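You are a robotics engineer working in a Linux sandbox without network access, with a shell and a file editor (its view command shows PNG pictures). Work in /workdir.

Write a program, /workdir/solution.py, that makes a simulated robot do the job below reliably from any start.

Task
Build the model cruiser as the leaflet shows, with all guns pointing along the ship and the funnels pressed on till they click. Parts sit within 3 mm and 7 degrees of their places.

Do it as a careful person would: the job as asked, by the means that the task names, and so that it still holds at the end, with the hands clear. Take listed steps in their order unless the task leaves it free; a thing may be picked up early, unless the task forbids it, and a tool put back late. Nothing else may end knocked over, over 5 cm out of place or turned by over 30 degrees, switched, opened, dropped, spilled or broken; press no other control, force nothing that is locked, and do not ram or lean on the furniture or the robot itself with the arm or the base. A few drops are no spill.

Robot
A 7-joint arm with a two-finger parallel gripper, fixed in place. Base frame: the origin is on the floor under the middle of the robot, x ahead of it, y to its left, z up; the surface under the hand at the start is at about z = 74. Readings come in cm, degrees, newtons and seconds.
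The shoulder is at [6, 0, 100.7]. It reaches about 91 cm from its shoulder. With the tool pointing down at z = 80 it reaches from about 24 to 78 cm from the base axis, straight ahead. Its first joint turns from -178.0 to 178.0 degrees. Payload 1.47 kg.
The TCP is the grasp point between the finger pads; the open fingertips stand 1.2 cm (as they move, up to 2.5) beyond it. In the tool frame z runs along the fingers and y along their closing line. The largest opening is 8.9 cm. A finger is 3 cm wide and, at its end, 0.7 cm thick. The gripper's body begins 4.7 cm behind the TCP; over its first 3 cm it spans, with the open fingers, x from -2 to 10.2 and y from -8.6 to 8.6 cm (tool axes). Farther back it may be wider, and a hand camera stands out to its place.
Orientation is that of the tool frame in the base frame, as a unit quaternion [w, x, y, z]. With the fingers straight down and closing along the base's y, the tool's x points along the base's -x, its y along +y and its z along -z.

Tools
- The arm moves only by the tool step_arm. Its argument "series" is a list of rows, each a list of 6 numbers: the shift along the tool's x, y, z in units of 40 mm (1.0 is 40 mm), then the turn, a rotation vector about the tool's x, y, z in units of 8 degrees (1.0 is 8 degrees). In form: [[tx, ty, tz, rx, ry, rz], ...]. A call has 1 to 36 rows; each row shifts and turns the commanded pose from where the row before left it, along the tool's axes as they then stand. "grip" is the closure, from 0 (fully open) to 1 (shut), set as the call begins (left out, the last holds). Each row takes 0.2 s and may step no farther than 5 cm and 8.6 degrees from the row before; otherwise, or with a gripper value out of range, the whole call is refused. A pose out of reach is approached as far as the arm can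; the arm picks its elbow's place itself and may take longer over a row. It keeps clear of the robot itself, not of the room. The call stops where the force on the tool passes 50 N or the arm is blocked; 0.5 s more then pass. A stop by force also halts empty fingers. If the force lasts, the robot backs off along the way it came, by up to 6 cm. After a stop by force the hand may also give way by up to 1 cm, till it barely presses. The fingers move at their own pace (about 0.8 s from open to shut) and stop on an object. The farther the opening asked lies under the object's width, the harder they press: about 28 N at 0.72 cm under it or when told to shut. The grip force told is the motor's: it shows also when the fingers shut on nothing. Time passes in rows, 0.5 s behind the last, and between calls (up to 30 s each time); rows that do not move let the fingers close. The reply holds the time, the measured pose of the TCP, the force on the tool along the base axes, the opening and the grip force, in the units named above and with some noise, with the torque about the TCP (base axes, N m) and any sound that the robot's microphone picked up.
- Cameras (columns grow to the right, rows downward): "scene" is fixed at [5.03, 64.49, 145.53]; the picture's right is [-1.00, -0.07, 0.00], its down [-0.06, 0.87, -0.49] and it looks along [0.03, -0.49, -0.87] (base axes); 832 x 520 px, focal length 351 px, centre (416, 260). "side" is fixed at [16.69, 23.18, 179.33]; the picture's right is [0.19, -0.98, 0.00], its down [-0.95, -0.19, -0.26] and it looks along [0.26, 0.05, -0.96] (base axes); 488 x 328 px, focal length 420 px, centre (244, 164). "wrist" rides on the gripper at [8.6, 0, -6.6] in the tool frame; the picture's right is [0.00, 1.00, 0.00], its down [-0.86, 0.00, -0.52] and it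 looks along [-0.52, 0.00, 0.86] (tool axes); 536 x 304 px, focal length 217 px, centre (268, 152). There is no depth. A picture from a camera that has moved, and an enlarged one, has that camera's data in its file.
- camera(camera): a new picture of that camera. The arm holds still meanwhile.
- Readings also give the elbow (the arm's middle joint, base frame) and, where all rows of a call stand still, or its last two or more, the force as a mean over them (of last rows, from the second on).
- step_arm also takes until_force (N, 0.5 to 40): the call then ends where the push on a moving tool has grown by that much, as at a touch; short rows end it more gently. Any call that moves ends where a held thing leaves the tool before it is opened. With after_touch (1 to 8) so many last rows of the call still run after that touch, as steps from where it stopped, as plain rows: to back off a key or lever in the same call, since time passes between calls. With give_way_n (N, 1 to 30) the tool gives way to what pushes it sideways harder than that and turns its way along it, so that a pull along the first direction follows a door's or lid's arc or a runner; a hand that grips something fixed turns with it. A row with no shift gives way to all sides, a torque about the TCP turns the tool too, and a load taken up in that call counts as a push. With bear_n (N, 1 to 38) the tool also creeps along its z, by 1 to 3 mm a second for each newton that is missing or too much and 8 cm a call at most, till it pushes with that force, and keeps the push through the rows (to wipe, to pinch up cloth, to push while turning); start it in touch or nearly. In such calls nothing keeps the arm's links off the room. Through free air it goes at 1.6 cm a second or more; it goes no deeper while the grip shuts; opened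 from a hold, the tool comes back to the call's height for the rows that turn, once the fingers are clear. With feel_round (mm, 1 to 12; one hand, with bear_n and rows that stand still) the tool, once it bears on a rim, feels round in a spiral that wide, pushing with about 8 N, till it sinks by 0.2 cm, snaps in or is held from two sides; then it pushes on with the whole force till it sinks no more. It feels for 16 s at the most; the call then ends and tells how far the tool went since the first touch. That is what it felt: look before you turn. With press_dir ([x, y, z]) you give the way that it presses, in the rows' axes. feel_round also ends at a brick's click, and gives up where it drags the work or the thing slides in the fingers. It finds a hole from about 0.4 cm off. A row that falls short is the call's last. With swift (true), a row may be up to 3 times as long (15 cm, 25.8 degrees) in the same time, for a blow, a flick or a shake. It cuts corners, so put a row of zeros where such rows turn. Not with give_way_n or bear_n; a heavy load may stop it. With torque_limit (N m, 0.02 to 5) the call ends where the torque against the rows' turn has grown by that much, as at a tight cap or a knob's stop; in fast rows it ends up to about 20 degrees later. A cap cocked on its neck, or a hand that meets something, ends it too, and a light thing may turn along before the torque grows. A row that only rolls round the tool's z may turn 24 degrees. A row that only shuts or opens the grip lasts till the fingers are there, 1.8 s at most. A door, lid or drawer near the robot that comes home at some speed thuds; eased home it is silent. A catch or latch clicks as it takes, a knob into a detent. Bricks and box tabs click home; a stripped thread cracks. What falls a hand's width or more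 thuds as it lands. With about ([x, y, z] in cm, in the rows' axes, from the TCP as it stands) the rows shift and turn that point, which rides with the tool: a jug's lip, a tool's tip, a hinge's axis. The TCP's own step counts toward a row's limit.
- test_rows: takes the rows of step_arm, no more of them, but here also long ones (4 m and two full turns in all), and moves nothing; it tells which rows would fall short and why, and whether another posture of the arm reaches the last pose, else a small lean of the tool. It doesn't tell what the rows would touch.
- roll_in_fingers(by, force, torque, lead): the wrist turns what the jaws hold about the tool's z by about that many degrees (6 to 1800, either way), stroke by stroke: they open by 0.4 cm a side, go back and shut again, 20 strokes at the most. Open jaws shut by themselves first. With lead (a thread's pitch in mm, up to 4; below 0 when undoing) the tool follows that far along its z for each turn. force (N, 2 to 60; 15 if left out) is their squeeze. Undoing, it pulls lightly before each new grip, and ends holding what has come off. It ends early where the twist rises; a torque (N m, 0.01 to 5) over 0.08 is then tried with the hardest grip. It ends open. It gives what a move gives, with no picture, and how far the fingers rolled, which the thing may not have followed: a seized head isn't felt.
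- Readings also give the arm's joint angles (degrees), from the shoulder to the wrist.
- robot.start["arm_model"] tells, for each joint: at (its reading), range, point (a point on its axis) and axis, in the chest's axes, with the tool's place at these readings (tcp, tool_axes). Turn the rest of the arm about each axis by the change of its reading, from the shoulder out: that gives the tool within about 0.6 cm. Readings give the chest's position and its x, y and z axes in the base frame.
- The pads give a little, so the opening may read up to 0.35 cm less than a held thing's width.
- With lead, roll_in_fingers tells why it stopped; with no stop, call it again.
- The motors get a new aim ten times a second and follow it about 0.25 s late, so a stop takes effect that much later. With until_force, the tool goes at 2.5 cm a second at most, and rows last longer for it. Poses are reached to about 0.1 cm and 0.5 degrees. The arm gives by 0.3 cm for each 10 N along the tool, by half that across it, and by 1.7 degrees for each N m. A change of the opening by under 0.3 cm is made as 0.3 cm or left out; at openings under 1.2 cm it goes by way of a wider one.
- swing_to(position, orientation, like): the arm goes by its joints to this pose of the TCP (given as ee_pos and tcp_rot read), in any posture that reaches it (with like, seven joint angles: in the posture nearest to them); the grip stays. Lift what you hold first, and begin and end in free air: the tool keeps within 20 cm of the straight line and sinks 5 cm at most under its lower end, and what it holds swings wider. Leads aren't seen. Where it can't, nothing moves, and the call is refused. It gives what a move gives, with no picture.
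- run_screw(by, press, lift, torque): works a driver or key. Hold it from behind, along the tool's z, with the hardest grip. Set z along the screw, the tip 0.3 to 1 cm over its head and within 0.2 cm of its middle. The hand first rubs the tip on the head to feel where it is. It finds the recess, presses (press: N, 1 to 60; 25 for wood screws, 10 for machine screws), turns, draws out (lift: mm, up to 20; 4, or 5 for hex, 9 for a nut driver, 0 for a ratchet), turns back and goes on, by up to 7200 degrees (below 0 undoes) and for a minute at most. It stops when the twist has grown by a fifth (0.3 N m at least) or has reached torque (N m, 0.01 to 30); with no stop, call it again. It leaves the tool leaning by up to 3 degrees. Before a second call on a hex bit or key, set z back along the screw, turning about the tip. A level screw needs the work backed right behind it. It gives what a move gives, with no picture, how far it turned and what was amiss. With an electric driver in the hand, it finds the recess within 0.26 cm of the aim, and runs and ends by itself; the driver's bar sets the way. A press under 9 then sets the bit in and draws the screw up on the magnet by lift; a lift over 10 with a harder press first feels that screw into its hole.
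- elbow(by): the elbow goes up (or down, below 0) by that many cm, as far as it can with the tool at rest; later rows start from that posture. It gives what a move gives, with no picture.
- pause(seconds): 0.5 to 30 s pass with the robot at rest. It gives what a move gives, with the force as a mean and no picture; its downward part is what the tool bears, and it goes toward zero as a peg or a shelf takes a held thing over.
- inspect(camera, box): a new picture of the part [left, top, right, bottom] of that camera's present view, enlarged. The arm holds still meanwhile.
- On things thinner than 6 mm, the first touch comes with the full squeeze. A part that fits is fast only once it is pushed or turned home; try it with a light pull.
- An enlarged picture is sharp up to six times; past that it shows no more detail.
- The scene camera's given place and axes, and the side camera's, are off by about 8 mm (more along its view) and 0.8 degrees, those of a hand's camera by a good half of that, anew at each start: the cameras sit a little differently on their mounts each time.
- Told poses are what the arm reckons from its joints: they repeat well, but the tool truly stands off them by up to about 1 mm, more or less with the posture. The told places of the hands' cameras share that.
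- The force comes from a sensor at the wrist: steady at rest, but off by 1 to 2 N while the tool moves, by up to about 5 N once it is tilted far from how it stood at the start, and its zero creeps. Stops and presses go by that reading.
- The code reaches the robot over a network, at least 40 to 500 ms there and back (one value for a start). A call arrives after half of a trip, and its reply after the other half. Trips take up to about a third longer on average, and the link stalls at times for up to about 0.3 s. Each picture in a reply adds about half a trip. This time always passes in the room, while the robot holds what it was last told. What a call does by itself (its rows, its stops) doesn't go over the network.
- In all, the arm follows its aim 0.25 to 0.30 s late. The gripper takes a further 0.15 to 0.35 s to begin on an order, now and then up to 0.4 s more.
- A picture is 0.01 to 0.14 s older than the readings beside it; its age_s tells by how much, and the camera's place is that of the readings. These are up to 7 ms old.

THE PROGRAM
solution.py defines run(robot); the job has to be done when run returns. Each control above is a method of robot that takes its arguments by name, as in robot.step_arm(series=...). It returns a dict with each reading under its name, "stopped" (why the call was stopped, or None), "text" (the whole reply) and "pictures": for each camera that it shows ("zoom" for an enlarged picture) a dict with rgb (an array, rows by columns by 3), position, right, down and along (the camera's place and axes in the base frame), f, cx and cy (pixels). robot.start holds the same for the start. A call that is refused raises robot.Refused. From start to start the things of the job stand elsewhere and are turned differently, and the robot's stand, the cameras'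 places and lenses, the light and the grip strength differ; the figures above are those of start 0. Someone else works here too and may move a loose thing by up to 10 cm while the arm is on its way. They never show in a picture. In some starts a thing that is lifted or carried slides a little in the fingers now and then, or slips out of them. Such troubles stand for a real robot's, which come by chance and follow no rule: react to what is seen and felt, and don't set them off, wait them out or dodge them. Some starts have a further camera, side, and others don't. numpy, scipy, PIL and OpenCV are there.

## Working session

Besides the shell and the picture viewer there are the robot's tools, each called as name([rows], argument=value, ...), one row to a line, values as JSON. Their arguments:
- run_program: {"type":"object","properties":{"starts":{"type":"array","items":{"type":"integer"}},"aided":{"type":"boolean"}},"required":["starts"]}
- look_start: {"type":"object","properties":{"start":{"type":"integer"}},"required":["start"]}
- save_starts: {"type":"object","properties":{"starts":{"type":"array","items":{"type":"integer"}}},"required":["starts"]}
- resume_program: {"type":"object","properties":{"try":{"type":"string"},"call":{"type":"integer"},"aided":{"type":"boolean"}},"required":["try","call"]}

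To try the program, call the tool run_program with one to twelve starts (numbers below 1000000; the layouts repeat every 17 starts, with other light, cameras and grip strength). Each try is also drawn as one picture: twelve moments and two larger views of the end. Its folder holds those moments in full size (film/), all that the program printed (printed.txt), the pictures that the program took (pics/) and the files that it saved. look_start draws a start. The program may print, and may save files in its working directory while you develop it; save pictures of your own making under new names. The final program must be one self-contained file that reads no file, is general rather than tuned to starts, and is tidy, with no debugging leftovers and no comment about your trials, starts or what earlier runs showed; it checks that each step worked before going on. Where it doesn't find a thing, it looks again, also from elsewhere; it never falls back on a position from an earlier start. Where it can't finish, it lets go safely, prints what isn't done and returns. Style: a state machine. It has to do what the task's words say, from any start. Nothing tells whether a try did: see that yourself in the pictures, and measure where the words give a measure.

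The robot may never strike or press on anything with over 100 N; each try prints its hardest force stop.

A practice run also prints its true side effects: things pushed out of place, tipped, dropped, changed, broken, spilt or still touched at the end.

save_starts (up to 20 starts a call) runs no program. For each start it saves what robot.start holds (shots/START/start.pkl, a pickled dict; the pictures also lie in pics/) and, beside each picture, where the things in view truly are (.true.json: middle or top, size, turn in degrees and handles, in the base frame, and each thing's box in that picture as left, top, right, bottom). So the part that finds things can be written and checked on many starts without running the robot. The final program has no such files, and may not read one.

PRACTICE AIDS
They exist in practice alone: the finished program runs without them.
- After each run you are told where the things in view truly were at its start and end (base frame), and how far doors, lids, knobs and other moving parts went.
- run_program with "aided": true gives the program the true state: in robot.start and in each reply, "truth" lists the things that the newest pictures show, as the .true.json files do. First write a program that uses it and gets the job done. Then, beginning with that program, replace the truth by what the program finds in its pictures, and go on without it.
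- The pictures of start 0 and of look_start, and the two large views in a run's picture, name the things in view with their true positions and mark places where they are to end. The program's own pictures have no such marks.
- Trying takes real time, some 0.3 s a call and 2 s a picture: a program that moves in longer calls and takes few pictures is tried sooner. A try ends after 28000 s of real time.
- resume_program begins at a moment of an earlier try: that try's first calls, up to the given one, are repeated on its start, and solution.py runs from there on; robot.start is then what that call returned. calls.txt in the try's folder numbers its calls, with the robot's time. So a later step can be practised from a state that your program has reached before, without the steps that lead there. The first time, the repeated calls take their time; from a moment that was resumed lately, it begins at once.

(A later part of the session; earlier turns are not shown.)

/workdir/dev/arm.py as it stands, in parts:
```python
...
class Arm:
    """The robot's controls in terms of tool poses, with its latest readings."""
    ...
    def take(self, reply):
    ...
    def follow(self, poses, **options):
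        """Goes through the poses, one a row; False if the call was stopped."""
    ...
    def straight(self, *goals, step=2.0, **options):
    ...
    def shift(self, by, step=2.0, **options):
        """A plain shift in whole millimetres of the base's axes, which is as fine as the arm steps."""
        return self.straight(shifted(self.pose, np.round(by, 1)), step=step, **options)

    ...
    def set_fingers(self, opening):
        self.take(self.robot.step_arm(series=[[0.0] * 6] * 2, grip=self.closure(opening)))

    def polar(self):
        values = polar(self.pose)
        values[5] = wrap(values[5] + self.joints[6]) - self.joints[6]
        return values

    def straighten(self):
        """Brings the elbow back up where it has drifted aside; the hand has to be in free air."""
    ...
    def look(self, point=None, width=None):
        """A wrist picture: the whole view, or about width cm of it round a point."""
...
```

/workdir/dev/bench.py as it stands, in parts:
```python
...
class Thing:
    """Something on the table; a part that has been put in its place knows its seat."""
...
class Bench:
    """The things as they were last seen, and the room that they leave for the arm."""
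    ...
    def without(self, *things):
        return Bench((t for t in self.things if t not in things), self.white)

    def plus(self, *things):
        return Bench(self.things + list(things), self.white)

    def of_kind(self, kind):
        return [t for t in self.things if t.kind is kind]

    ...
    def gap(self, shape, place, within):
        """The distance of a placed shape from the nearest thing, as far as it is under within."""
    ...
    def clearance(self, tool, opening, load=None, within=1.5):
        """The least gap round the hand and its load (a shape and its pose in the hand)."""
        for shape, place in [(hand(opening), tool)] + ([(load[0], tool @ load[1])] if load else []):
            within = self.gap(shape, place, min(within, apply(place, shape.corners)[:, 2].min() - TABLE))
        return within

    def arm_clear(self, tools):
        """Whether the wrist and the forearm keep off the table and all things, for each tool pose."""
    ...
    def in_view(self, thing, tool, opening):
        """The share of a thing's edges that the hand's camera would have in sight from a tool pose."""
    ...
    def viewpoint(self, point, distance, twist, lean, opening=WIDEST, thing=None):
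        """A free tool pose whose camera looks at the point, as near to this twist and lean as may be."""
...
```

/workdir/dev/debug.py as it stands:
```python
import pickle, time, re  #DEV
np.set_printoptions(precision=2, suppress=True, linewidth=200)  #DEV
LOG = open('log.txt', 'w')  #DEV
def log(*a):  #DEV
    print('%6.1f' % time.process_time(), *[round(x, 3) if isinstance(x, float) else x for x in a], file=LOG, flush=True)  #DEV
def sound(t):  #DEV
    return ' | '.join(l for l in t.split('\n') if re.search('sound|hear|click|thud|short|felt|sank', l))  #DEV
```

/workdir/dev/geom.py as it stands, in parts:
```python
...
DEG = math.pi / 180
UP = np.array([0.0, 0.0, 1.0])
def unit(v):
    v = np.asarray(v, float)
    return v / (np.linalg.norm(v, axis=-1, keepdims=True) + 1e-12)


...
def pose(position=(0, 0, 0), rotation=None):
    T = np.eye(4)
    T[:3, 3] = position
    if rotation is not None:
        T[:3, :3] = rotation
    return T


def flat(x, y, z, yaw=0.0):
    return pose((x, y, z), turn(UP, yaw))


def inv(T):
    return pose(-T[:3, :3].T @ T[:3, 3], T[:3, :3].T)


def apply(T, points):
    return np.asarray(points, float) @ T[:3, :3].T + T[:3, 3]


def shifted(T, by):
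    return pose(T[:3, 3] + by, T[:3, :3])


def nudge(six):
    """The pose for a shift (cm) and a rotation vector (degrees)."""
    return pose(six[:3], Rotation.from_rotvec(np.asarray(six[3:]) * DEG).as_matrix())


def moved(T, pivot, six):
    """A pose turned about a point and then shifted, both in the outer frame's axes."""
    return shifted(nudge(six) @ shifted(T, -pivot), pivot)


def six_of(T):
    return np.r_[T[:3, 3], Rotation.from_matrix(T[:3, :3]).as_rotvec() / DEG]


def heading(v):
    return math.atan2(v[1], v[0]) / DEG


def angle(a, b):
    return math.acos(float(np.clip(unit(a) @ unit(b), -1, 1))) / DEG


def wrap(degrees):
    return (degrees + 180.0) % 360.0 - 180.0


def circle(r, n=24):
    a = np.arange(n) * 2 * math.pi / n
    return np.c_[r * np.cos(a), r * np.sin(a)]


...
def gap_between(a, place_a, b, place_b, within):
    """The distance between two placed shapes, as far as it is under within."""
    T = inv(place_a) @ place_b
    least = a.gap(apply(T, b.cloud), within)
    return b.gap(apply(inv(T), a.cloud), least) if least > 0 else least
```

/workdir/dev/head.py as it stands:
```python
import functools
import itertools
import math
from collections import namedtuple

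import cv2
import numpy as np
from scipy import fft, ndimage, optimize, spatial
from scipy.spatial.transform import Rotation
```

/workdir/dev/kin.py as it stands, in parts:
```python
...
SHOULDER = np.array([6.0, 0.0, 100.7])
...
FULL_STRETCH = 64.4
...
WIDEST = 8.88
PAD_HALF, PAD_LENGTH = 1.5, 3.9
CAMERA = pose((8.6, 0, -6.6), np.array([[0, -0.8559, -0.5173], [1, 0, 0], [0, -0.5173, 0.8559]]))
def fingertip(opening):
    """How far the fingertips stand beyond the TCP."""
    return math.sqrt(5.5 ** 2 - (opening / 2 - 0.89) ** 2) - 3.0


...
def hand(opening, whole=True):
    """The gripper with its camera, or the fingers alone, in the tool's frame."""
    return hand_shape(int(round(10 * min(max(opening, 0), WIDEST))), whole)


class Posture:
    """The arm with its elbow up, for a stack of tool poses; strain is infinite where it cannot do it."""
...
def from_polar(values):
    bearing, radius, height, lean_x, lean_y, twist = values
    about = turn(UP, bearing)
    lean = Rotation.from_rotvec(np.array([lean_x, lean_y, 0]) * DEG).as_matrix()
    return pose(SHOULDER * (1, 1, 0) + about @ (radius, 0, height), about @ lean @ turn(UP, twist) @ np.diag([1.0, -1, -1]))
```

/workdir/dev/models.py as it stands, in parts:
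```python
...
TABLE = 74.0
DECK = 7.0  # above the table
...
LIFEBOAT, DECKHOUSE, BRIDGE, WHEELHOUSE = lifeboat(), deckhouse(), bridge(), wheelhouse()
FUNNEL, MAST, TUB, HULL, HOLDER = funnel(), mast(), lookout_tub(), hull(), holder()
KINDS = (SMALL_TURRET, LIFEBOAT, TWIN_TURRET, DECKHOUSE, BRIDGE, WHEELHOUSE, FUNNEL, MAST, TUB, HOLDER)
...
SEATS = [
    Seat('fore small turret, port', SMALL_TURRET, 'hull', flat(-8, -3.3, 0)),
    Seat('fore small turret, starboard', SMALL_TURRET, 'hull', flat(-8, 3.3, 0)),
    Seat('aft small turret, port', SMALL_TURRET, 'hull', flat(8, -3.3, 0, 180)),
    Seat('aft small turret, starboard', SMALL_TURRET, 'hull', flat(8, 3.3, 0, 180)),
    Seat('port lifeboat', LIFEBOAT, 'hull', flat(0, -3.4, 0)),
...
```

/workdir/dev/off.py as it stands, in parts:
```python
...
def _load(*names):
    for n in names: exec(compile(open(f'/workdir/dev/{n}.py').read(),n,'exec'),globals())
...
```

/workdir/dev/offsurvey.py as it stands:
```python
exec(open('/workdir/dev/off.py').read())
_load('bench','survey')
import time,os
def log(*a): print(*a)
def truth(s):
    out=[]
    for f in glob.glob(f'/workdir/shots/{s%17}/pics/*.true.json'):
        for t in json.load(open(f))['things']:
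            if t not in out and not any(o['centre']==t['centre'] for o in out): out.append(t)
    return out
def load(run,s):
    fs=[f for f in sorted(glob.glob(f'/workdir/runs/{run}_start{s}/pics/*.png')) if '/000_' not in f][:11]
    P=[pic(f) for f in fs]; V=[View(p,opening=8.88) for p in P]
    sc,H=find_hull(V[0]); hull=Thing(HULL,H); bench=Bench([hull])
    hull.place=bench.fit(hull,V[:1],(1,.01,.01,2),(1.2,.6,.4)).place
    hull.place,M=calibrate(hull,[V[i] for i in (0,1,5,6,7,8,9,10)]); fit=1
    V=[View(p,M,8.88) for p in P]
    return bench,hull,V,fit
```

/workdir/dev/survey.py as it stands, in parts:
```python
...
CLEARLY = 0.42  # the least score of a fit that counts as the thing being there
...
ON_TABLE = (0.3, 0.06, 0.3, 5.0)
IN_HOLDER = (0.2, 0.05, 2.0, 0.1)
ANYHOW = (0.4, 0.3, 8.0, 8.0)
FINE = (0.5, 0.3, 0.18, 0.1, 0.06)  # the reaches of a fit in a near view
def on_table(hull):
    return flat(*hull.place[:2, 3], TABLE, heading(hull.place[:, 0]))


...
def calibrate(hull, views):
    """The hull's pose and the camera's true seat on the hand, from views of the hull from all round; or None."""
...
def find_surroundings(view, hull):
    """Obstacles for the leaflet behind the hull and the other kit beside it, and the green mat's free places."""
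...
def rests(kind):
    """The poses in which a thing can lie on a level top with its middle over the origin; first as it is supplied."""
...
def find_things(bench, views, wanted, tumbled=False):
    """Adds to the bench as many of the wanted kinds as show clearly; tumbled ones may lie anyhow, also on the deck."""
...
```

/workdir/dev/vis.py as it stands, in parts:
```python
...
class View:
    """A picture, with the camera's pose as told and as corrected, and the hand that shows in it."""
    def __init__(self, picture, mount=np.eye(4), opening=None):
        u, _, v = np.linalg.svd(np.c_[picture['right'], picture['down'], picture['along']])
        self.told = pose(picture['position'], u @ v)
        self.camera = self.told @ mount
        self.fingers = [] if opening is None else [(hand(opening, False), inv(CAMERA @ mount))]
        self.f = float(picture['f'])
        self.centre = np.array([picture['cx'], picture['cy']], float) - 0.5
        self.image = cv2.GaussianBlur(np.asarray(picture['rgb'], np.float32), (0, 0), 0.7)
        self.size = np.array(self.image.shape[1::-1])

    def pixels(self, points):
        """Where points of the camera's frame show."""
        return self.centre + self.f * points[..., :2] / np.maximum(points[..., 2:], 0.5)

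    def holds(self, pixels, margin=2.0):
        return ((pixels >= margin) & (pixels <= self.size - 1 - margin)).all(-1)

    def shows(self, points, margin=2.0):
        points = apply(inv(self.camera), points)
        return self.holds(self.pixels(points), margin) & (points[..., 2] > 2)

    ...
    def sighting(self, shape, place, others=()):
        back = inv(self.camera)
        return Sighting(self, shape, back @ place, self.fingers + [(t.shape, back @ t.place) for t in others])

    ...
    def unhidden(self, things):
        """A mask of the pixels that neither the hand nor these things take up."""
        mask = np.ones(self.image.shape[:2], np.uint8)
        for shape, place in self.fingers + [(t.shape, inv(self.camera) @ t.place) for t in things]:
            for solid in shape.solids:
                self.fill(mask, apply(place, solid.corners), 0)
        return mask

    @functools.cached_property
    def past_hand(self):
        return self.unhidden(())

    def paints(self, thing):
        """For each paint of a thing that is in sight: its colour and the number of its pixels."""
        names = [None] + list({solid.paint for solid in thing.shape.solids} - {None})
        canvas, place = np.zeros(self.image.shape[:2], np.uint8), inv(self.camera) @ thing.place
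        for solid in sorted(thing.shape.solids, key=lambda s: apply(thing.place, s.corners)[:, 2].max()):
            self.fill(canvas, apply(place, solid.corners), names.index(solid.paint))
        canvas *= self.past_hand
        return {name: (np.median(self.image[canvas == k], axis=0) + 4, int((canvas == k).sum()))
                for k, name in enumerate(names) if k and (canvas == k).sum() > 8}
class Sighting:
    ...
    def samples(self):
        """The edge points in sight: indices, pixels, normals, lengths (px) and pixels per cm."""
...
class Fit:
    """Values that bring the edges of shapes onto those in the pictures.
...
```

```bash
cd /workdir && cat > dev/plan.py <<'EOF'
# ---------------------------------------------------------------- choosing a grasp

# How a thing gets to a goal: the grip's width, the opening to come with, and the thing's pose in the hand.
Plan = namedtuple('Plan', 'cost thing width opening pick in_hand goal')

BACK = 5.0  # the hand comes and goes this far along its fingers
LIFT = 3.5
HOVER = 1.6  # above what a part goes onto
LET_GO = 0.8  # how much wider than the part the fingers open
STEEPEST = 63.0
PAD_SPOTS = np.stack(np.meshgrid(np.arange(-2.4, 2.5, 0.2), np.arange(-0.5, 3.0, 0.05)), -1).reshape(-1, 2)


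def backed(tool, by=BACK):
    return tool @ pose((0, 0, -by))


def eased(bench, tools, pivots, rise, most):
    """For each tool pose, its cost and a small sideways roll about its pivot that helps the arm to reach it."""
    def costs_of(poses):
        low, high = Posture(poses), Posture(poses + rise * np.outer(np.r_[UP, 0], (0, 0, 0, 1)))
        costs = np.maximum(low.strain, high.strain) + (low.lean / 32) ** 2 + low.lean / 60
        return np.where(low.lean < STEEPEST, costs, np.inf), high.stretch

    rolls = np.tile(np.eye(4), (len(tools), 1, 1))
    costs, stretch = costs_of(tools)
    far = np.flatnonzero((stretch > FULL_STRETCH - 0.5) & (stretch < FULL_STRETCH + 0.5 * most))
    for share in (-1, -0.5, 0.5, 1) if len(far) else ():
        roll = np.tile(np.eye(4), (len(far), 1, 1))
        roll[:, :3, :3] = Rotation.from_rotvec(unit(np.cross(UP, tools[far, :3, 1])) * share * most * DEG).as_matrix()
        roll[:, :3, 3] = pivots[far] - np.einsum('nij,nj->ni', roll[:, :3, :3], pivots[far])
        trial = costs_of(roll @ tools[far])[0] + 1 + 3 * abs(share)
        better = trial < costs[far]
        costs[far[better]], rolls[far[better]] = trial[better], roll[better]
    able = np.isfinite(costs)
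    if able.any():
        costs[able] += np.where(bench.arm_clear((rolls @ tools)[able]), 0, np.inf)
    return costs, rolls


def pad_placings(grip, grasp, ends):
    """(cost, grasp) for a few ways to lay the pads on a part; ends are its poses, each with the level under it."""
    tip, length, rotation = fingertip(grip.width), grip.span[1] - grip.span[0], grasp[:3, :3]
    middles = np.c_[PAD_SPOTS[:, 0], 0 * PAD_SPOTS[:, 0], tip - PAD_SPOTS[:, 1]]
    line = middles[:, None] + np.linspace(-0.48, 0.48, 25)[:, None] * length * rotation[2]
    touching = (np.abs(line[..., 0]) < PAD_HALF - 0.12) & (line[..., 2] < tip - 0.06) & (line[..., 2] > tip - 3.4)
    contact = touching.mean(1) * length
    off_middle = np.abs((line[..., 0] * touching).sum(1)) / touching.sum(1).clip(1)
    costs = np.where(contact < 0.35, np.inf, 5 * (1 - contact / min(0.85 * length, 2.0)).clip(0) ** 2)
    costs += 0.4 * off_middle ** 2 + 0.15 * PAD_SPOTS[:, 1]
    corners = np.array([(x, y * (grip.width / 2 + 1.3), tip) for x in (-PAD_HALF, PAD_HALF) for y in (-1, 1)])
    for place, level in ends:
        upward = place[2, :3] @ rotation
        floor = (place @ grasp)[2, 3] - level + (corners @ upward).min() - middles @ upward
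        costs += np.where(floor < 0.1, np.inf, 25 * (0.34 - floor).clip(0) ** 2)
    bands = np.digitize(PAD_SPOTS[:, 0], (-1.1, -0.7, -0.3, 0.3, 0.7, 1.1))
    best = sorted((np.argmin(np.where(bands == band, costs, np.inf)) for band in range(7)), key=costs.__getitem__)
    return [(costs[k], grasp @ pose(-middles[k])) for k in best if np.isfinite(costs[k])]


def tightness(bench, part, tool, width, opening, rise):
    """The cost of the room round a hand that comes to a part or leaves it, and that holds it up by rise."""
    whole, load = bench.plus(part), (part.shape, inv(tool) @ part.place)
    if (any(whole.clearance(backed(tool, by), opening, None, 0.08) < 0.08 for by in (0, 1.5, 3, BACK))
            or any(bench.clearance(shifted(tool, up * UP), width, None, 0.08) < 0.08 for up in (0, rise / 2))
            or bench.clearance(shifted(tool, rise * UP), width, load, 0.2) < 0.2):
        return np.inf
    return 3 * (1 - bench.clearance(shifted(tool, 0.5 * UP), opening, None, 0.75) / 0.75) ** 2


def lowest(shape, place):
    return apply(place, shape.corners)[:, 2].min()


def plan_move(bench, thing, goals, most=np.inf):
    """The cheapest plan, if one costs less than most, that takes a thing to one of the goals (cost, pose)."""
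    kind, bench, grasps = thing.kind, bench.without(thing), []
    for grip, flip in itertools.product(kind.grips, (-90, 90)):
        level = flat(*grip.middle, np.mean(grip.span), grip.heading + flip) @ np.diag([-1.0, 1, -1, 1])
        if abs((thing.place @ level)[2, 1]) < 0.45:
            pitched = [level @ nudge((0, 0, 0, 0, pitch, 0)) for pitch in np.arange(-180, 180, 7.5)]
            grasps += [(grip, grasp) for grasp in pitched if (thing.place @ grasp)[2, 2] < -math.cos(STEEPEST * DEG)]
    if not grasps or not goals:
        return None
    rough = np.array([backed(grasp, 2.0) for _, grasp in grasps])
    anchors = apply(thing.place, [grasp[:3, 3] for _, grasp in grasps])
    pick_costs, pick_rolls = eased(bench, thing.place @ rough, anchors, LIFT, 10.0)
    pairs = np.array(list(itertools.product(np.flatnonzero(np.isfinite(pick_costs)), range(len(goals))))).reshape(-1, 2)
    if not len(pairs):
        return None
    places = np.array([place for _, place in goals])[pairs[:, 1]]
    costs, rolls = eased(bench, places @ rough[pairs[:, 0]], places[:, :3, 3], kind.lead + HOVER, 5.0)
    costs += [pick_costs[g] + grasps[g][0].cost + goals[k][0] for g, k in pairs]

    known, best = {}, None

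    def room(place, tool, width, opening, rise):
        key = (np.round(tool, 2) + 0.0).tobytes(), opening
        if key not in known:
            known[key] = tightness(bench, Thing(kind, place), tool, width, opening, rise)
        return known[key]

    for n in np.argsort(costs):
        if costs[n] >= most or len(known) > 4000:
            break
        (grip, grasp), start, goal = grasps[pairs[n, 0]], pick_rolls[pairs[n, 0]] @ thing.place, rolls[n] @ places[n]
        ends = (start, lowest(kind.shape, thing.place)), (goal, lowest(kind.shape, places[n]))
        for cost, laid in pad_placings(grip, grasp, ends):
            cost += costs[n]
            if cost < most:
                cost += room(goal, goal @ laid, grip.width, grip.width + LET_GO, kind.lead + HOVER)
            for spare in (1.7, 0.9) if cost < most else ():
                opening = min(grip.width + spare, WIDEST)
                total = cost + 0.4 * (1.7 - spare) + room(thing.place, start @ laid, grip.width, opening, LIFT)
                if total < most and gap_between(hand(grip.width + 0.35), laid, kind.shape, np.eye(4), 0.05) >= 0.05:
                    most, best = total - 0.05, Plan(total, thing, grip.width, opening, start @ laid, inv(laid), goal)
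    return best


def seat_goals(kind, place):
    return [(0.0, place @ flat(0, 0, 0, 360 * k / kind.folds)) for k in range(kind.folds)]


def free_spots(bench, thing, spots):
    """A few places on the mat with room for the thing and the hand, the handiest first."""
    others = [t for t in bench.things if t is not thing and t.kind.name != 'obstacle']
    gaps = np.array([np.min([solid.gap(apply(inv(t.place), spots + 0.5 * UP)) for solid in t.shape.solids], 0)
                     - (6 if t.kind in (HULL, HOLDER, MAST) else 0) for t in others]).min(0) - thing.shape.radius
    reach = np.linalg.norm((spots - SHOULDER)[:, :2], axis=1)
    costs = np.abs(reach - 50) / 8 + np.linalg.norm(spots - thing.middle, axis=1) / 50 + (4 - gaps).clip(0)
    chosen = []
    for spot in spots[np.argsort(costs)]:
        if len(chosen) < 5 and all(np.linalg.norm(spot - other) > 5 for other in chosen):
            chosen.append(spot)
    return chosen


def plan_detour(bench, thing, spots, onward):
    """A plan that sets a thing down on the mat so that onward(thing there) finds a plan for it."""
    best, kind = None, thing.kind
    for spot, rest in itertools.product(free_spots(bench, thing, spots), rests(kind)):
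        if rest[2, 2] > 0.99 or kind is FUNNEL and rest[2, 2] > -0.5 or kind is MAST:
            goals = []
            for yaw in range(0, 360, 360 if kind.folds > 2 and rest[2, 2] > 0.99 else 30):
                there = Thing(kind, flat(*spot, yaw) @ rest)
                plan = onward(there) if bench.without(thing).gap(kind.shape, there.place, 0.8) >= 0.8 else None
                if plan:
                    goals += [(plan.cost, place) for _, place in seat_goals(kind, there.place)]
            best = plan_move(bench, thing, goals, best.cost if best else np.inf) or best
        if best and best.cost < 16:
            break
    return best


EOF
cat > /tmp/t10.py <<'EOF'
exec(open('/workdir/dev/offsurvey.py').read())
_load('arm','plan')
def log(*a): pass
K={k.name:k for k in KINDS+(HULL,)}
def getbench(s):
    f=f'/tmp/obs{s}.pkl'
    bench,hull,V,m=load('013',s); obs,spots=find_surroundings(V[0],hull)
    L,_=pickle.load(open(f'/tmp/bench{s}.pkl','rb'))
    return Bench([Thing(K[n],p) for n,p in L]+obs),spots
def show(p):
    a,b=Posture(p.pick),Posture(p.goal@inv(p.in_hand))
    return 'cost %.1f w %.1f/%.1f lean %.0f %.0f str %.1f %.1f tw %.0f %.0f tilt %.1f pad %s r %.0f'%(p.cost,p.width,p.opening,a.lean[0],b.lean[0],a.stretch[0],b.stretch[0],a.joints[0,6],b.joints[0,6],angle(p.goal[:3,2],UP),p.in_hand[:3,3].round(1),np.linalg.norm((p.thing.middle-SHOULDER)[:2]))
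if __name__=='__main__':
  for s in map(int,sys.argv[1:]):
    bench,spots=getbench(s); print('==',s,len(spots))
    placed={'hull':bench.hull}
    for seat in SEATS:
        t0=time.time()
        place=placed[seat.base].place@seat.offset; goals=seat_goals(seat.kind,place); best=None; via=''
        loose=[t for t in bench.of_kind(seat.kind) if not t.seat]
        for t in loose: best=plan_move(bench,t,goals,best.cost if best else np.inf) or best
        if not best or best.cost>10:
            for t in loose:
                d=plan_detour(bench,t,spots,lambda there:plan_move(bench.without(t),there,goals,10))
                if d: via=('direct %.1f '%best.cost if best else '')+'VIA '+show(d)+'\n         '; t.place=d.goal; best=plan_move(bench,t,goals); break
        print('%-12s'%seat.kind.name,'%.1fs'%(time.time()-t0),via,show(best) if best else 'NONE')
        t=best.thing if best else loose[0]; t.place=place; t.seat=seat; placed[seat.name]=t
EOF
(python3 /tmp/t10.py 17 > /tmp/a.txt 2>&1 &  python3 /tmp/t10.py 18 > /tmp/b.txt 2>&1; wait); cat /tmp/a.txt /tmp/b.txt
```

```text
== 17 175
small turret 0.4s  cost 0.2 w 1.9/3.6 lean 0 0 str 59.3 53.0 tw 39 -78 tilt 0.0 pad [0.  0.  2.8] r 68
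small turret 0.1s  cost 0.5 w 1.9/3.6 lean 0 0 str 38.0 59.5 tw -126 -79 tilt 0.0 pad [0.  0.  2.8] r 45
small turret 0.1s  cost 1.0 w 1.9/3.6 lean 8 7 str 30.2 52.3 tw -41 78 tilt 0.0 pad [0.5 0.  3. ] r 36
small turret 0.0s  cost 1.6 w 1.9/3.6 lean 15 15 str 62.6 58.4 tw -29 99 tilt 0.0 pad [-1.   0.   2.9] r 77
lifeboat     0.1s  cost 0.4 w 1.6/3.3 lean 0 0 str 44.6 51.9 tw -27 -86 tilt 0.0 pad [0.  0.  2.8] r 52
lifeboat     0.0s  cost 0.6 w 1.6/3.3 lean 0 0 str 38.7 58.6 tw -52 94 tilt 0.0 pad [0.  0.  2.8] r 46
twin turret  0.1s  cost 0.1 w 3.0/4.7 lean 0 0 str 51.8 58.8 tw 59 -71 tilt 0.0 pad [0.  0.  2.8] r 60
twin turret  2.6s  cost 4.7 w 3.3/4.2 lean 7 7 str 50.6 54.0 tw 104 59 tilt 0.0 pad [ 0.7 -0.   3.1] r 57
deckhouse    0.3s  cost 1.2 w 3.9/5.6 lean 0 0 str 40.5 55.1 tw 74 90 tilt 0.0 pad [-4.7  0.   2.8] r 47
bridge       0.1s  cost 0.1 w 3.5/5.2 lean 0 0 str 54.9 56.7 tw 123 12 tilt 0.0 pad [-0.   0.2  2.8] r 63
wheelhouse   0.0s  cost 0.6 w 2.1/3.8 lean 8 8 str 35.3 60.4 tw 13 11 tilt 0.0 pad [ 0.3 -0.   3. ] r 40
funnel       2.4s  cost 6.0 w 2.4/4.1 lean 38 52 str 50.2 57.1 tw -36 -123 tilt 0.0 pad [-2.1  0.   4.1] r 49
funnel       0.8s  cost 6.1 w 2.4/4.1 lean 30 60 str 60.2 58.9 tw -5 -127 tilt 0.0 pad [-2.4  0.   3.6] r 53
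funnel       0.5s  cost 6.6 w 2.4/4.1 lean 38 52 str 29.3 59.6 tw -38 -125 tilt 0.0 pad [-2.1  0.   4.1] r 39
mast         2.6s  cost 0.1 w 0.7/2.4 lean 0 0 str 42.1 58.5 tw -22 61 tilt 0.0 pad [0.  0.  8.7] r 49
mast         1.4s  cost 0.1 w 0.7/2.4 lean 1 0 str 46.3 56.8 tw -65 -8 tilt 0.0 pad [ 0.  -0.   8.7] r 54
lookout tub  2.3s  cost 0.1 w 2.1/3.8 lean 0 0 str 54.0 59.1 tw -78 61 tilt 0.0 pad [ 0.  -0.   2.9] r 62
lookout tub  1.9s  cost 1.0 w 2.1/3.8 lean 8 7 str 63.0 54.2 tw -14 -9 tilt 0.0 pad [-0.5 -0.   3. ] r 74
== 18 208
small turret 1.1s  cost 3.6 w 2.1/3.8 lean 15 15 str 51.1 62.5 tw 45 131 tilt 0.0 pad [ 0.4 -0.   3.1] r 54
small turret 0.4s  cost 8.1 w 4.3/6.0 lean 30 30 str 45.1 62.7 tw 121 34 tilt 0.0 pad [-1.1  1.1  3. ] r 53
small turret 0.2s  cost 1.5 w 1.9/3.6 lean 0 0 str 59.2 63.3 tw -24 99 tilt 0.0 pad [0.  0.  2.8] r 68
small turret 0.2s  cost 8.6 w 4.3/5.2 lean 15 15 str 64.6 63.2 tw -42 10 tilt 0.0 pad [-0.7 -1.1  3. ] r 77
lifeboat     0.1s  cost 2.4 w 1.6/3.3 lean 8 8 str 46.4 64.1 tw -67 102 tilt 0.0 pad [0.5 0.  2.9] r 53
lifeboat     0.1s  cost 5.8 w 5.3/7.0 lean 23 23 str 50.0 62.9 tw -143 20 tilt 0.0 pad [-1.4 -0.   2.6] r 52
twin turret  0.2s  cost 9.3 w 3.3/5.0 lean 38 38 str 51.8 63.4 tw -96 -63 tilt 0.0 pad [-1.7  0.   2.8] r 69
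twin turret  0.1s  cost 4.5 w 3.3/5.0 lean 15 15 str 54.1 63.1 tw 109 75 tilt 0.0 pad [-0.4 -0.   3.1] r 60
deckhouse    4.2s VIA cost 10.0 w 3.9/4.8 lean 7 8 str 56.3 44.5 tw 104 78 tilt 0.0 pad [ 4.9 -0.   3.6] r 63
          cost 7.6 w 3.9/5.6 lean 15 16 str 54.6 63.7 tw 44 91 tilt 5.0 pad [-4.1  0.   4.5] r 56
bridge       0.0s  cost 2.4 w 3.5/5.2 lean 22 23 str 55.9 62.6 tw 101 29 tilt 0.0 pad [-1.3  0.2  2.9] r 65
wheelhouse   0.0s  cost 2.8 w 2.1/3.8 lean 23 23 str 56.8 62.5 tw -27 -151 tilt 0.0 pad [ 1.1 -0.   3. ] r 56
funnel       0.4s  cost 6.0 w 2.4/4.1 lean 37 53 str 53.0 60.6 tw -26 -104 tilt 0.0 pad [-2.1  0.   4.1] r 47
funnel       0.2s  cost 6.1 w 2.4/4.1 lean 37 53 str 37.2 60.5 tw -45 -106 tilt 0.0 pad [-2.1  0.   4.1] r 46
funnel       3.0s VIA cost 6.1 w 2.4/4.1 lean 0 0 str 59.7 43.6 tw 7 5 tilt 90.0 pad [-3.2  0.   2.4] r 67
          cost 6.0 w 2.4/4.1 lean 37 53 str 61.1 60.7 tw 3 -107 tilt 0.0 pad [-2.1  0.   4.1] r 51
mast         1.5s  cost 2.8 w 0.7/2.4 lean 22 23 str 55.9 63.3 tw -111 -8 tilt 0.0 pad [-2.7  0.   8.2] r 62
mast         0.5s  cost 1.0 w 0.7/2.4 lean 14 15 str 56.6 60.3 tw -72 25 tilt 0.0 pad [-1.8  0.   8.5] r 67
lookout tub  0.5s  cost 3.4 w 2.1/3.8 lean 30 30 str 55.6 61.4 tw -107 15 tilt 0.0 pad [-1.4  0.   2.9] r 65
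lookout tub  0.4s  cost 1.5 w 2.1/3.8 lean 15 15 str 52.7 61.2 tw 99 6 tilt 0.0 pad [-1.2 -0.   2.9] r 61
```

```bash
cd /workdir && cat > dev/job.py <<'EOF'
# ---------------------------------------------------------------- the job

State = enum.Enum('State', 'FIND_HULL SURVEY CHOOSE SEARCH APPROACH GRASP CARRY ALIGN LOWER RELEASE CHECK '
                           'INSPECT FINISH DONE')

SURVEY_POINTS = ((-20, 0), (-20, -20), (2, -20), (24, -20), (24, 0), (2, 0))  # on the table, in the hull's axes
GRIP_MIDDLE = np.array([0.0, 0.0, 1.7])
SQUEEZE = 0.8  # how much narrower than a part the fingers are told to close
TOUCH = 5.0  # newtons
GIVE = 0.03  # cm that the arm gives for each newton
MOST_TRIES = 9  # of each seat


class Dropped(Exception):
    """The part has left the fingers."""


def misplacement(kind, place, wanted):
    """How far a part is from a pose, in cm and in degrees."""
    off = inv(wanted) @ place
    twist = 0 if kind.folds > 2 else wrap(heading(off[:, 0]) * kind.folds) / kind.folds
    return np.linalg.norm(apply(off, kind.shape.middle * UP) - kind.shape.middle * UP), math.hypot(twist, angle(off[:3, 2], UP))


class Builder:
    """The state machine: each state is the method of its name, and returns the next state."""

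    def __init__(self, robot):
        self.robot, self.arm, self.bench = robot, Arm(robot), Bench()
        self.spots = np.zeros((0, 3))
        self.seat = self.plan = None
        self.final = False  # whether the plan ends at the seat, not on the mat
        self.in_hand = self.held_width = None
        self.lost_at = None
        self.tries = collections.Counter()
        self.given_up = set()

    def run(self):
        state = State.FIND_HULL
        while state is not State.DONE:
            log('STATE', state.name, self.seat.name if self.seat else '')  #DEV
            try:
                state = getattr(self, state.name.lower())()
            except Dropped:
                log('DROPPED')  #DEV
                self.lost_at, self.in_hand = apply(self.arm.pose, GRIP_MIDDLE), None
                state = State.SEARCH

    # What the states share

    def built(self):
        """The hull and the parts that are in their seats, by name."""
        return {t.seat.name if t.seat else 'hull': t for t in self.bench.things if t.seat or t.kind is HULL}

    def loose(self, kind):
        return [t for t in self.bench.of_kind(kind) if not t.seat]

    def seat_place(self, seat):
        return self.built()[seat.base].place @ seat.offset

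    def held(self):
        return Thing(self.plan.thing.kind, self.arm.pose @ self.in_hand)

    def check_load(self):
        if self.in_hand is not None and self.arm.opening < self.held_width - 0.4:
            raise Dropped

    def travel(self, goal):
        """Takes the hand and its load to a tool pose by a free route; False if it does not get there."""
        load = None if self.in_hand is None else (self.plan.thing.shape, self.in_hand)
        route = goal is not None and self.bench.route(self.arm.polar(), polar(goal), self.arm.opening, load)
        if not isinstance(route, list):
            log('NO ROUTE')  #DEV
            return False
        self.arm.follow(route)
        self.check_load()
        off = six_of(inv(self.arm.pose) @ goal)
        if not (np.linalg.norm(off[:3]) < 0.6 and np.linalg.norm(off[3:]) < 3): log('NOT THERE', off, Posture(goal).joints, self.arm.text)  #DEV
        return np.linalg.norm(off[:3]) < 0.6 and np.linalg.norm(off[3:]) < 3

    def rise(self):
        """Takes the empty hand up into free air, and sets the arm's posture right there."""
        high = self.arm.polar()
        high[1:5] = np.clip(high[1], 42, 62), max(high[2], TABLE + 30), 0, 0
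        high[5] = np.clip(high[5], -120, 120)
        if self.travel(from_polar(high)):
            self.arm.straighten()

    def overlook(self, point, distance=41, twist=0, lean=20, width=51):
        """A view of a point from above, square to the hull but for twist; None if the hand cannot get there."""
        twist += wrap(heading(self.bench.hull.place[:, 1]) - heading(point - SHOULDER))
        if self.travel(self.bench.viewpoint(point, distance, twist, lean, self.arm.opening)):
            return self.arm.look(point, width)
        return None

    def overlook_all(self, twist=0):
        frame = on_table(self.bench.hull)
        views = [self.overlook(apply(frame, (x, y, 0)), twist=twist) for x, y in SURVEY_POINTS]
        return [view for view in views if view]

    def move_ship(self, place):
        change = place @ inv(self.bench.hull.place)
        for thing in self.built().values():
            thing.place = change @ thing.place

    def missing(self):
        kinds = [seat.kind for seat in SEATS] + [HOLDER]
        for thing in self.bench.things:
            if thing.kind in kinds:
                kinds.remove(thing.kind)
        return kinds

    # The states

    def find_hull(self):
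        guesses = [find_hull(View(picture, opening=self.arm.opening if name == 'wrist' else None))
                   for name, picture in self.robot.start['pictures'].items()]
        points = [place[:3, 3] - DECK * UP for score, place in sorted(guesses, key=lambda g: -g[0]) if score > 0.3]
        points += [from_polar((bearing, 60, TABLE, 0, 0, 0))[:3, 3] for bearing in (0, 40, 80, -40, -80)]
        for point in points:
            for _ in range(2):
                if not self.travel(self.bench.viewpoint(point, 46, 0, 20)):
                    break
                self.arm.straighten()
                self.wide_view = self.arm.look()
                score, place = find_hull(self.wide_view)
                if score < 0.48:
                    break
                if np.linalg.norm((place[:3, 3] - point)[:2]) < 8:
                    place = self.bench.fit(Thing(HULL, place), [self.wide_view], (1, 0.01, 0.01, 2), (1.2, 0.6, 0.4)).place
                    self.bench.things = [Thing(HULL, place)]
                    return State.SURVEY
                point = place[:3, 3] - DECK * UP
        return State.FINISH

    def survey(self):
        bench, hull = self.bench, self.bench.hull
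        obstacles, self.spots = find_surroundings(self.wide_view, hull)
        bench.things += obstacles
        views = self.overlook_all()
        self.arm.straighten()
        near = [self.overlook(apply(hull.place, (x, 0, 0)), 24, twist, 0, 28)
                for x, twist in ((-13, -110), (13, -110), (13, 110), (-13, 110))]
        of_hull = [view for view in [self.wide_view] + views + near
                   if view and view.shows(apply(hull.place, hull.shape.points)).mean() > 0.25]
        calibration = calibrate(hull, of_hull)
        if calibration is None:
            self.tries['survey'] += 1
            return State.FIND_HULL if self.tries['survey'] < 3 else State.FINISH
        hull.place, self.arm.mount = calibration
        for view in views + of_hull:
            view.remount(self.arm.mount)
        whites = [view.paints(hull).get('white', (None, 0)) for view in of_hull]
        bench.white = np.median([colour for colour, count in whites if count > 300], axis=0)
        find_things(bench, views, self.missing())
        return State.CHOOSE

    def choose(self):
        built = self.built()
        self.seat = seat = next((s for s in SEATS if s.name not in built and s.name not in self.given_up
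                                 and s.base in built), None)
        if seat is None:
            return State.INSPECT
        self.tries[seat.name] += 1
        if self.tries[seat.name] > MOST_TRIES:
            self.given_up.add(seat.name)
            return State.CHOOSE
        parts = self.loose(seat.kind)
        if not parts:
            return State.SEARCH
        goals, self.plan = seat_goals(seat.kind, self.seat_place(seat)), None
        for part in parts:
            self.plan = plan_move(self.bench, part, goals, self.plan.cost if self.plan else np.inf) or self.plan
        self.final = True
        for part in parts if not self.plan or self.plan.cost > 11 else ():
            most = self.plan.cost - 3 if self.plan else 20
            detour = plan_detour(self.bench, part, self.spots, lambda there: plan_move(self.bench.without(part), there, goals, most))
            if detour:
                self.plan, self.final = detour, False
                break
        if not self.plan:
            self.given_up.add(seat.name)
            return State.CHOOSE
        log('PLAN', show(self.plan), self.final)  #DEV
        return State.APPROACH

    def search(self):
        views = []
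        if self.lost_at is not None:
            point = np.r_[self.lost_at[:2], TABLE]
            views = [view for view in [self.overlook(point, 34, 0, 20, 44)] if view]
            self.lost_at = None
            before = len(self.bench.things)
            find_things(self.bench, views, self.missing())
            if len(self.bench.things) == before:
                find_things(self.bench, views, self.missing(), tumbled=True)
        else:
            views = self.overlook_all(twist=(0, 50, -50)[self.tries[self.seat.name] % 3])
            find_things(self.bench, views, self.missing(), tumbled=True)
        return State.CHOOSE

    def approach(self):
        arm, plan, thing = self.arm, self.plan, self.plan.thing
        if abs(arm.joints[2]) > 30:
            self.rise()
        stand = backed(plan.pick)
        if self.bench.in_view(thing, stand, plan.opening) < (0.3 if thing.kind in (DECKHOUSE, MAST) else 0.6):
            stand = self.bench.viewpoint(thing.middle, 22, polar(stand)[5], 0, plan.opening, thing)
        if plan.opening < arm.opening:
            arm.set_fingers(plan.opening)
        if not self.travel(stand):
            self.rise()
            return State.CHOOSE
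        arm.set_fingers(plan.opening)
        view = arm.look(thing.middle, 3.5 * (thing.shape.radius + 0.9))
        on_mat = abs(lowest(thing.shape, thing.place) - TABLE) < 0.15 and abs(thing.place[2, :3]).max() > 0.999
        spread = ON_TABLE if on_mat else IN_HOLDER if thing.kind is MAST and thing.place[2, 2] > 0.9 else ANYHOW
        fit = self.bench.fit(thing, [view], spread, FINE)
        log('SEEN', fit.score, fit.match, fit.values); keep('pick', view, [Thing(thing.kind, fit.place)], self.bench.without(thing).things)  #DEV
        if fit.score < CLEARLY:
            gone = [thing] + (self.bench.of_kind(HOLDER) + self.loose(MAST) if thing.kind is MAST else [])
            self.lost_at = thing.middle
            self.rise()
            self.bench = self.bench.without(*gone)
            return State.SEARCH
        change, thing.place = fit.place @ inv(thing.place), fit.place
        if np.linalg.norm(fit.values[:3]) > 0.6 or np.linalg.norm(fit.values[3:]) > 8:
            return State.CHOOSE
        self.plan = plan._replace(pick=change @ plan.pick)
        return State.GRASP

    def grasp(self):
        arm, plan = self.arm, self.plan
        if np.abs(arm.pose - backed(plan.pick)).max() > 1 and not self.travel(backed(plan.pick)):
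            return State.CHOOSE
        arm.straight(backed(plan.pick, 2.6), step=1.0)
        arm.straight(plan.pick, step=0.25, until_force=TOUCH)
        off = (inv(arm.pose) @ plan.pick)[:3, 3]
        if np.linalg.norm(off) < 0.25:
            arm.set_fingers(plan.width - SQUEEZE)
            log('GRIP', arm.opening, plan.width, off)  #DEV
            if abs(arm.opening - plan.width) < 0.45:
                self.in_hand, self.held_width = shifted(plan.in_hand, off * (1, 0, 1)), arm.opening
                self.bench = self.bench.without(plan.thing)
                return State.CARRY
            arm.set_fingers(plan.opening)
        arm.straight(backed(arm.pose))
        return State.CHOOSE

    def carry(self):
        self.arm.shift(LIFT * UP, step=0.8)
        self.check_load()
        kind = self.plan.thing.kind
        self.aim = inv(self.seat_place(self.seat)) @ self.plan.goal
        self.tries['align'] = self.tries['lower'] = 0
        if not self.travel(shifted(self.plan.goal @ inv(self.in_hand), (kind.lead + HOVER) * UP)):
            return State.FINISH
        return State.ALIGN

    def align(self):
        arm, bench, held = self.arm, self.bench, self.held()
        kind, lead = held.kind, held.kind.lead if self.final else 0.0
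        goal = self.seat_place(self.seat) @ self.aim if self.final else self.plan.goal
        mouth = goal[:3, 3] + lead * UP
        views = [arm.look((held.middle + held.place[:3, 3] + mouth) / 3 if kind is not MAST else held.place[:3, 3], 13)]
        if not self.tries['align'] or kind in (DECKHOUSE, MAST, TUB):
            views.append(arm.look(held.middle, 32))
        self.check_load()
        self.tries['align'] += 1

        tool, in_hand = arm.pose, self.in_hand
        fit = Fit(lambda values: [view.sighting(kind.shape, tool @ moved(in_hand, GRIP_MIDDLE, values), bench.things)
                                  for view in views], (0.12, 0.06, 0.12, 0.6, 2.0, 2.0), FINE)
        self.in_hand = moved(in_hand, GRIP_MIDDLE, fit.values)
        held = self.held()
        log('HELD', fit.match, fit.values, fit.error)  #DEV
        if self.final:
            scene = bench.plus(held)
            fit = scene.fit(bench.hull, views, (0.2, 0.08, 0.2, 0.4), FINE)
            log('HULL', fit.match, fit.values, fit.error)  #DEV
            self.move_ship(fit.place)
            base = self.built()[self.seat.base]
            if base is not bench.hull:
                fit = scene.fit(base, views, (0.05, 0.04, 1.0 if base.kind is MAST else 0.3, 0.7), FINE[1:])
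                log('BASE', fit.match, fit.values, fit.error)  #DEV
                base.place = fit.place
            goal = self.seat_place(self.seat) @ self.aim
        keep('align', views[0], [held] + list(self.built().values()), [])  #DEV

        entry = self.entry(goal, lead)
        error = np.linalg.norm((held.place[:3, 3] - entry[:3, 3])[:2])
        log('ERROR', error, six_of(inv(entry) @ held.place))  #DEV
        arm.straight(entry @ inv(self.in_hand), step=0.6)
        self.check_load()
        if self.final and self.tries['align'] < 5 and (self.tries['align'] < 2 or error > 0.2):
            return State.ALIGN
        arm.shift((entry[:3, 3] - self.held().place[:3, 3]) * (1, 1, 0))
        self.goal = goal
        log('LEFT', self.held().place[:3, 3] - entry[:3, 3])  #DEV
        return State.LOWER

    def entry(self, goal, lead):
        """The part's pose just over what it goes onto."""
        rises = self.built()[self.seat.base].place[:3, 2] if self.final and self.seat.kind is TUB else UP
        return shifted(goal, lead * rises + 0.5 * UP)

    def lower(self):
        arm, kind = self.arm, self.plan.thing.kind

        def height():
            return self.held().place[2, 3] - self.goal[2, 3]

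        arm.shift(-(height() + 0.3) * UP, step=0.1, until_force=TOUCH)
        self.check_load()
        log('DOWN', height(), arm.force, arm.text)  #DEV
        self.tries['lower'] += 1
        if self.final and kind is FUNNEL and height() < 0.5:
            arm.shift(-1.2 * UP, step=0.05, until_force=28)
            log('PRESS', height(), arm.force, arm.text)  #DEV
        if self.final and height() > min(0.55 * kind.lead, 0.35):
            if self.tries['lower'] < 2:
                keep('block', arm.look(self.held().place[:3, 3], 9), [self.held()] + list(self.built().values()), [])  #DEV
                arm.shift((kind.lead + 0.5 - height() + GIVE * arm.force[2]) * UP)
                return State.ALIGN
            arm.feel(10, 4)
            self.check_load()
            log('FELT', height(), arm.force, arm.text)  #DEV
        arm.shift(max(GIVE * (arm.force[2] - 1), 0) * UP)
        return State.RELEASE

    def release(self):
        arm, thing = self.arm, self.plan.thing
        thing.place = self.held().place
        arm.set_fingers(self.held_width + LET_GO)
        self.in_hand = None
        self.bench.things.append(thing)
        arm.straight(backed(arm.pose, 1.5), backed(arm.pose), step=1.0)
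        return State.CHECK

    def check(self):
        thing = self.plan.thing
        if not self.final:
            thing.place = self.plan.goal
            return State.CHOOSE
        view = self.arm.look(thing.middle, 3.5 * (thing.shape.radius + 1.5))
        thing.place = self.goal
        fit = self.bench.fit(thing, [view], (0.1, 0.1, 1.5, 4.0), FINE)
        off = misplacement(thing.kind, fit.place, self.seat_place(self.seat))
        log('CHECK', self.seat.name, fit.score, fit.match, fit.values, off); keep('check', view, [Thing(thing.kind, fit.place)], self.bench.without(thing).things)  #DEV
        thing.seat = self.seat
        thing.place = self.seat_place(self.seat) @ flat(0, 0, 0, heading((inv(self.seat_place(self.seat)) @ fit.place)[:, 0]))
        return State.CHOOSE

    def inspect(self):
        return State.FINISH

    def finish(self):
        self.rise()
        undone = [seat.name for seat in SEATS if seat.name not in self.built()]
        print('Not done: ' + ', '.join(undone) if undone else 'The cruiser is built.')
        return State.DONE


def run(robot):
    Builder(robot).run()
EOF
cat >> dev/debug.py <<'EOF'
def show(p):  #DEV
    a, b = Posture(p.pick), Posture(p.goal @ inv(p.in_hand))  #DEV
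    return '%s cost %.1f w %.1f/%.1f lean %.0f %.0f str %.1f %.1f tw %.0f %.0f tilt %.1f pad %s at %s' % (p.thing.kind.name, p.cost, p.width, p.opening, a.lean[0], b.lean[0], a.stretch[0], b.stretch[0], a.joints[0, 6], b.joints[0, 6], angle(p.goal[:3, 2], UP), p.in_hand[:3, 3].round(1), p.thing.middle)  #DEV
KEPT = [0]  #DEV
def keep(name, view, things, others):  #DEV
    im = (255 * (view.image[:, :, ::-1].clip(0, 255) / 255.) ** .7).astype('u1')  #DEV
    for k, t in enumerate(things):  #DEV
        s = view.sighting(t.shape, t.place, [o for o in list(things) + list(others) if o is not t])  #DEV
        for u, v in s.samples()[1]: cv2.circle(im, (int(round(u * 8)), int(round(v * 8))), 5, (255, 255, 0) if k else (255, 0, 255), -1, cv2.LINE_AA, 3)  #DEV
    KEPT[0] += 1; cv2.imwrite('k%03d_%s.jpg' % (KEPT[0], name), im); log('   kept', KEPT[0])  #DEV
EOF
python3 - <<'EOF'
s=open('/workdir/dev/head.py').read()
s=s.replace("import functools\n","import collections\nimport enum\nimport functools\n").replace("from collections import namedtuple\n","")
open('/workdir/dev/head.py','w').write(s)
for f in ('models','plan'):
    s=open(f'/workdir/dev/{f}.py').read().replace("= namedtuple(","= collections.namedtuple(")
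    open(f'/workdir/dev/{f}.py','w').write(s)
s=open('/workdir/dev/vis.py').read()
s=s.replace('''        self.camera = self.told @ mount
        self.fingers = [] if opening is None else [(hand(opening, False), inv(CAMERA @ mount))]
''','''        self.opening = opening
''').replace('''        self.size = np.array(self.image.shape[1::-1])
''','''        self.size = np.array(self.image.shape[1::-1])
        self.remount(mount)

    def remount(self, mount):
        self.camera = self.told @ mount
        self.fingers = [] if self.opening is None else [(hand(self.opening, False), inv(CAMERA @ mount))]
        self.past_hand = self.unhidden(())
''').replace('''    @functools.cached_property
    def past_hand(self):
        return self.unhidden(())

''','')
open('/workdir/dev/vis.py','w').write(s)
s=open('/workdir/dev/arm.py').read()
s=s.replace('''    def polar(self):''','''    def feel(self, push, width):
        """Bears down with push newtons and feels round, width mm wide, for the way in."""
        self.take(self.robot.step_arm(series=[[0.0] * 6] * 3, bear_n=push, feel_round=width,
                                      press_dir=(-self.pose[2, :3]).tolist()))

    def polar(self):''')
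open('/workdir/dev/arm.py','w').write(s)
EOF
cat > dev/b <<'EOF'
#!/bin/bash
/workdir/dev/build.sh $1 bench.py survey.py plan.py job.py
EOF
chmod +x dev/b; dev/b
```

```text
1650 ../solution.py
```

run_program(starts=[0])

```text
start 0: the program ran to its end; ended at 529 s after 298 calls; force stops 0; side effects: none; picture: runs/014_start0/film.png
truly, at the start (base frame, cm): cruiser hull middle [47.2, 46.6, 78.3], turned -45.0 degrees; small turret middle [23.2, 65.5, 74.7], turned -143.0 degrees; small turret middle [32.9, 24.4, 74.7], turned -87.0 degrees; small turret middle [73.5, 36.1, 74.7], turned -130.0 degrees; small turret middle [50.6, 5.7, 74.7], turned -49.0 degrees; twin turret middle [29.1, 52.1, 74.8], turned 128.0 degrees; lifeboat middle [15.1, 45.4, 74.7], turned 131.0 degrees; twin turret middle [63.3, 18.4, 74.8], turned 140.0 degrees; lifeboat middle [57.6, 6.8, 74.7], turned 34.0 degrees; deckhouse middle [37.4, 35.0, 75.4], turned -31.0 degrees; bridge middle [19.7, 61.0, 75.0], turned -136.0 degrees; wheelhouse middle [24.3, 35.0, 74.9], turned 135.0 degrees; mast middle [50.8, 20.2, 80.5], turned -44.0 degrees; lookout tub middle [66.3, 12.1, 74.6], turned 41.0 degrees; mast middle [54.2, 23.7, 80.5], turned -44.0 degrees; lookout tub middle [40.7, 64.9, 74.6], turned -130.0 degrees
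truly, at the end (base frame, cm): cruiser hull middle [47.2, 46.6, 78.3], turned -45.0 degrees; small turret middle [38.5, 50.8, 81.7], turned -45.0 degrees; small turret middle [51.3, 38.0, 81.7], turned 138.0 degrees; small turret middle [55.9, 42.5, 81.7], turned 135.0 degrees; small turret middle [43.2, 55.4, 81.7], turned -43.0 degrees; twin turret middle [60.8, 33.0, 82.2], turned 135.0 degrees; lifeboat middle [49.6, 49.1, 81.7], turned 135.0 degrees; twin turret middle [33.7, 60.3, 82.2], turned -45.0 degrees; lifeboat middle [44.8, 44.3, 81.7], turned 135.0 degrees; deckhouse middle [47.2, 46.7, 82.4], turned -45.0 degrees; bridge middle [40.1, 54.0, 84.5], turned -48.0 degrees; wheelhouse middle [50.7, 54.8, 75.0], turned -36.0 degrees; mast middle [50.8, 20.2, 80.5], turned -44.0 degrees; lookout tub middle [66.3, 12.1, 74.6], turned 41.0 degrees; mast middle [54.2, 23.7, 80.5], turned -44.0 degrees; lookout tub middle [40.7, 64.9, 74.6], turned -130.0 degrees
Not done: fore funnel, middle funnel, aft funnel, fore mast, aft mast, fore lookout tub, aft lookout tub
```

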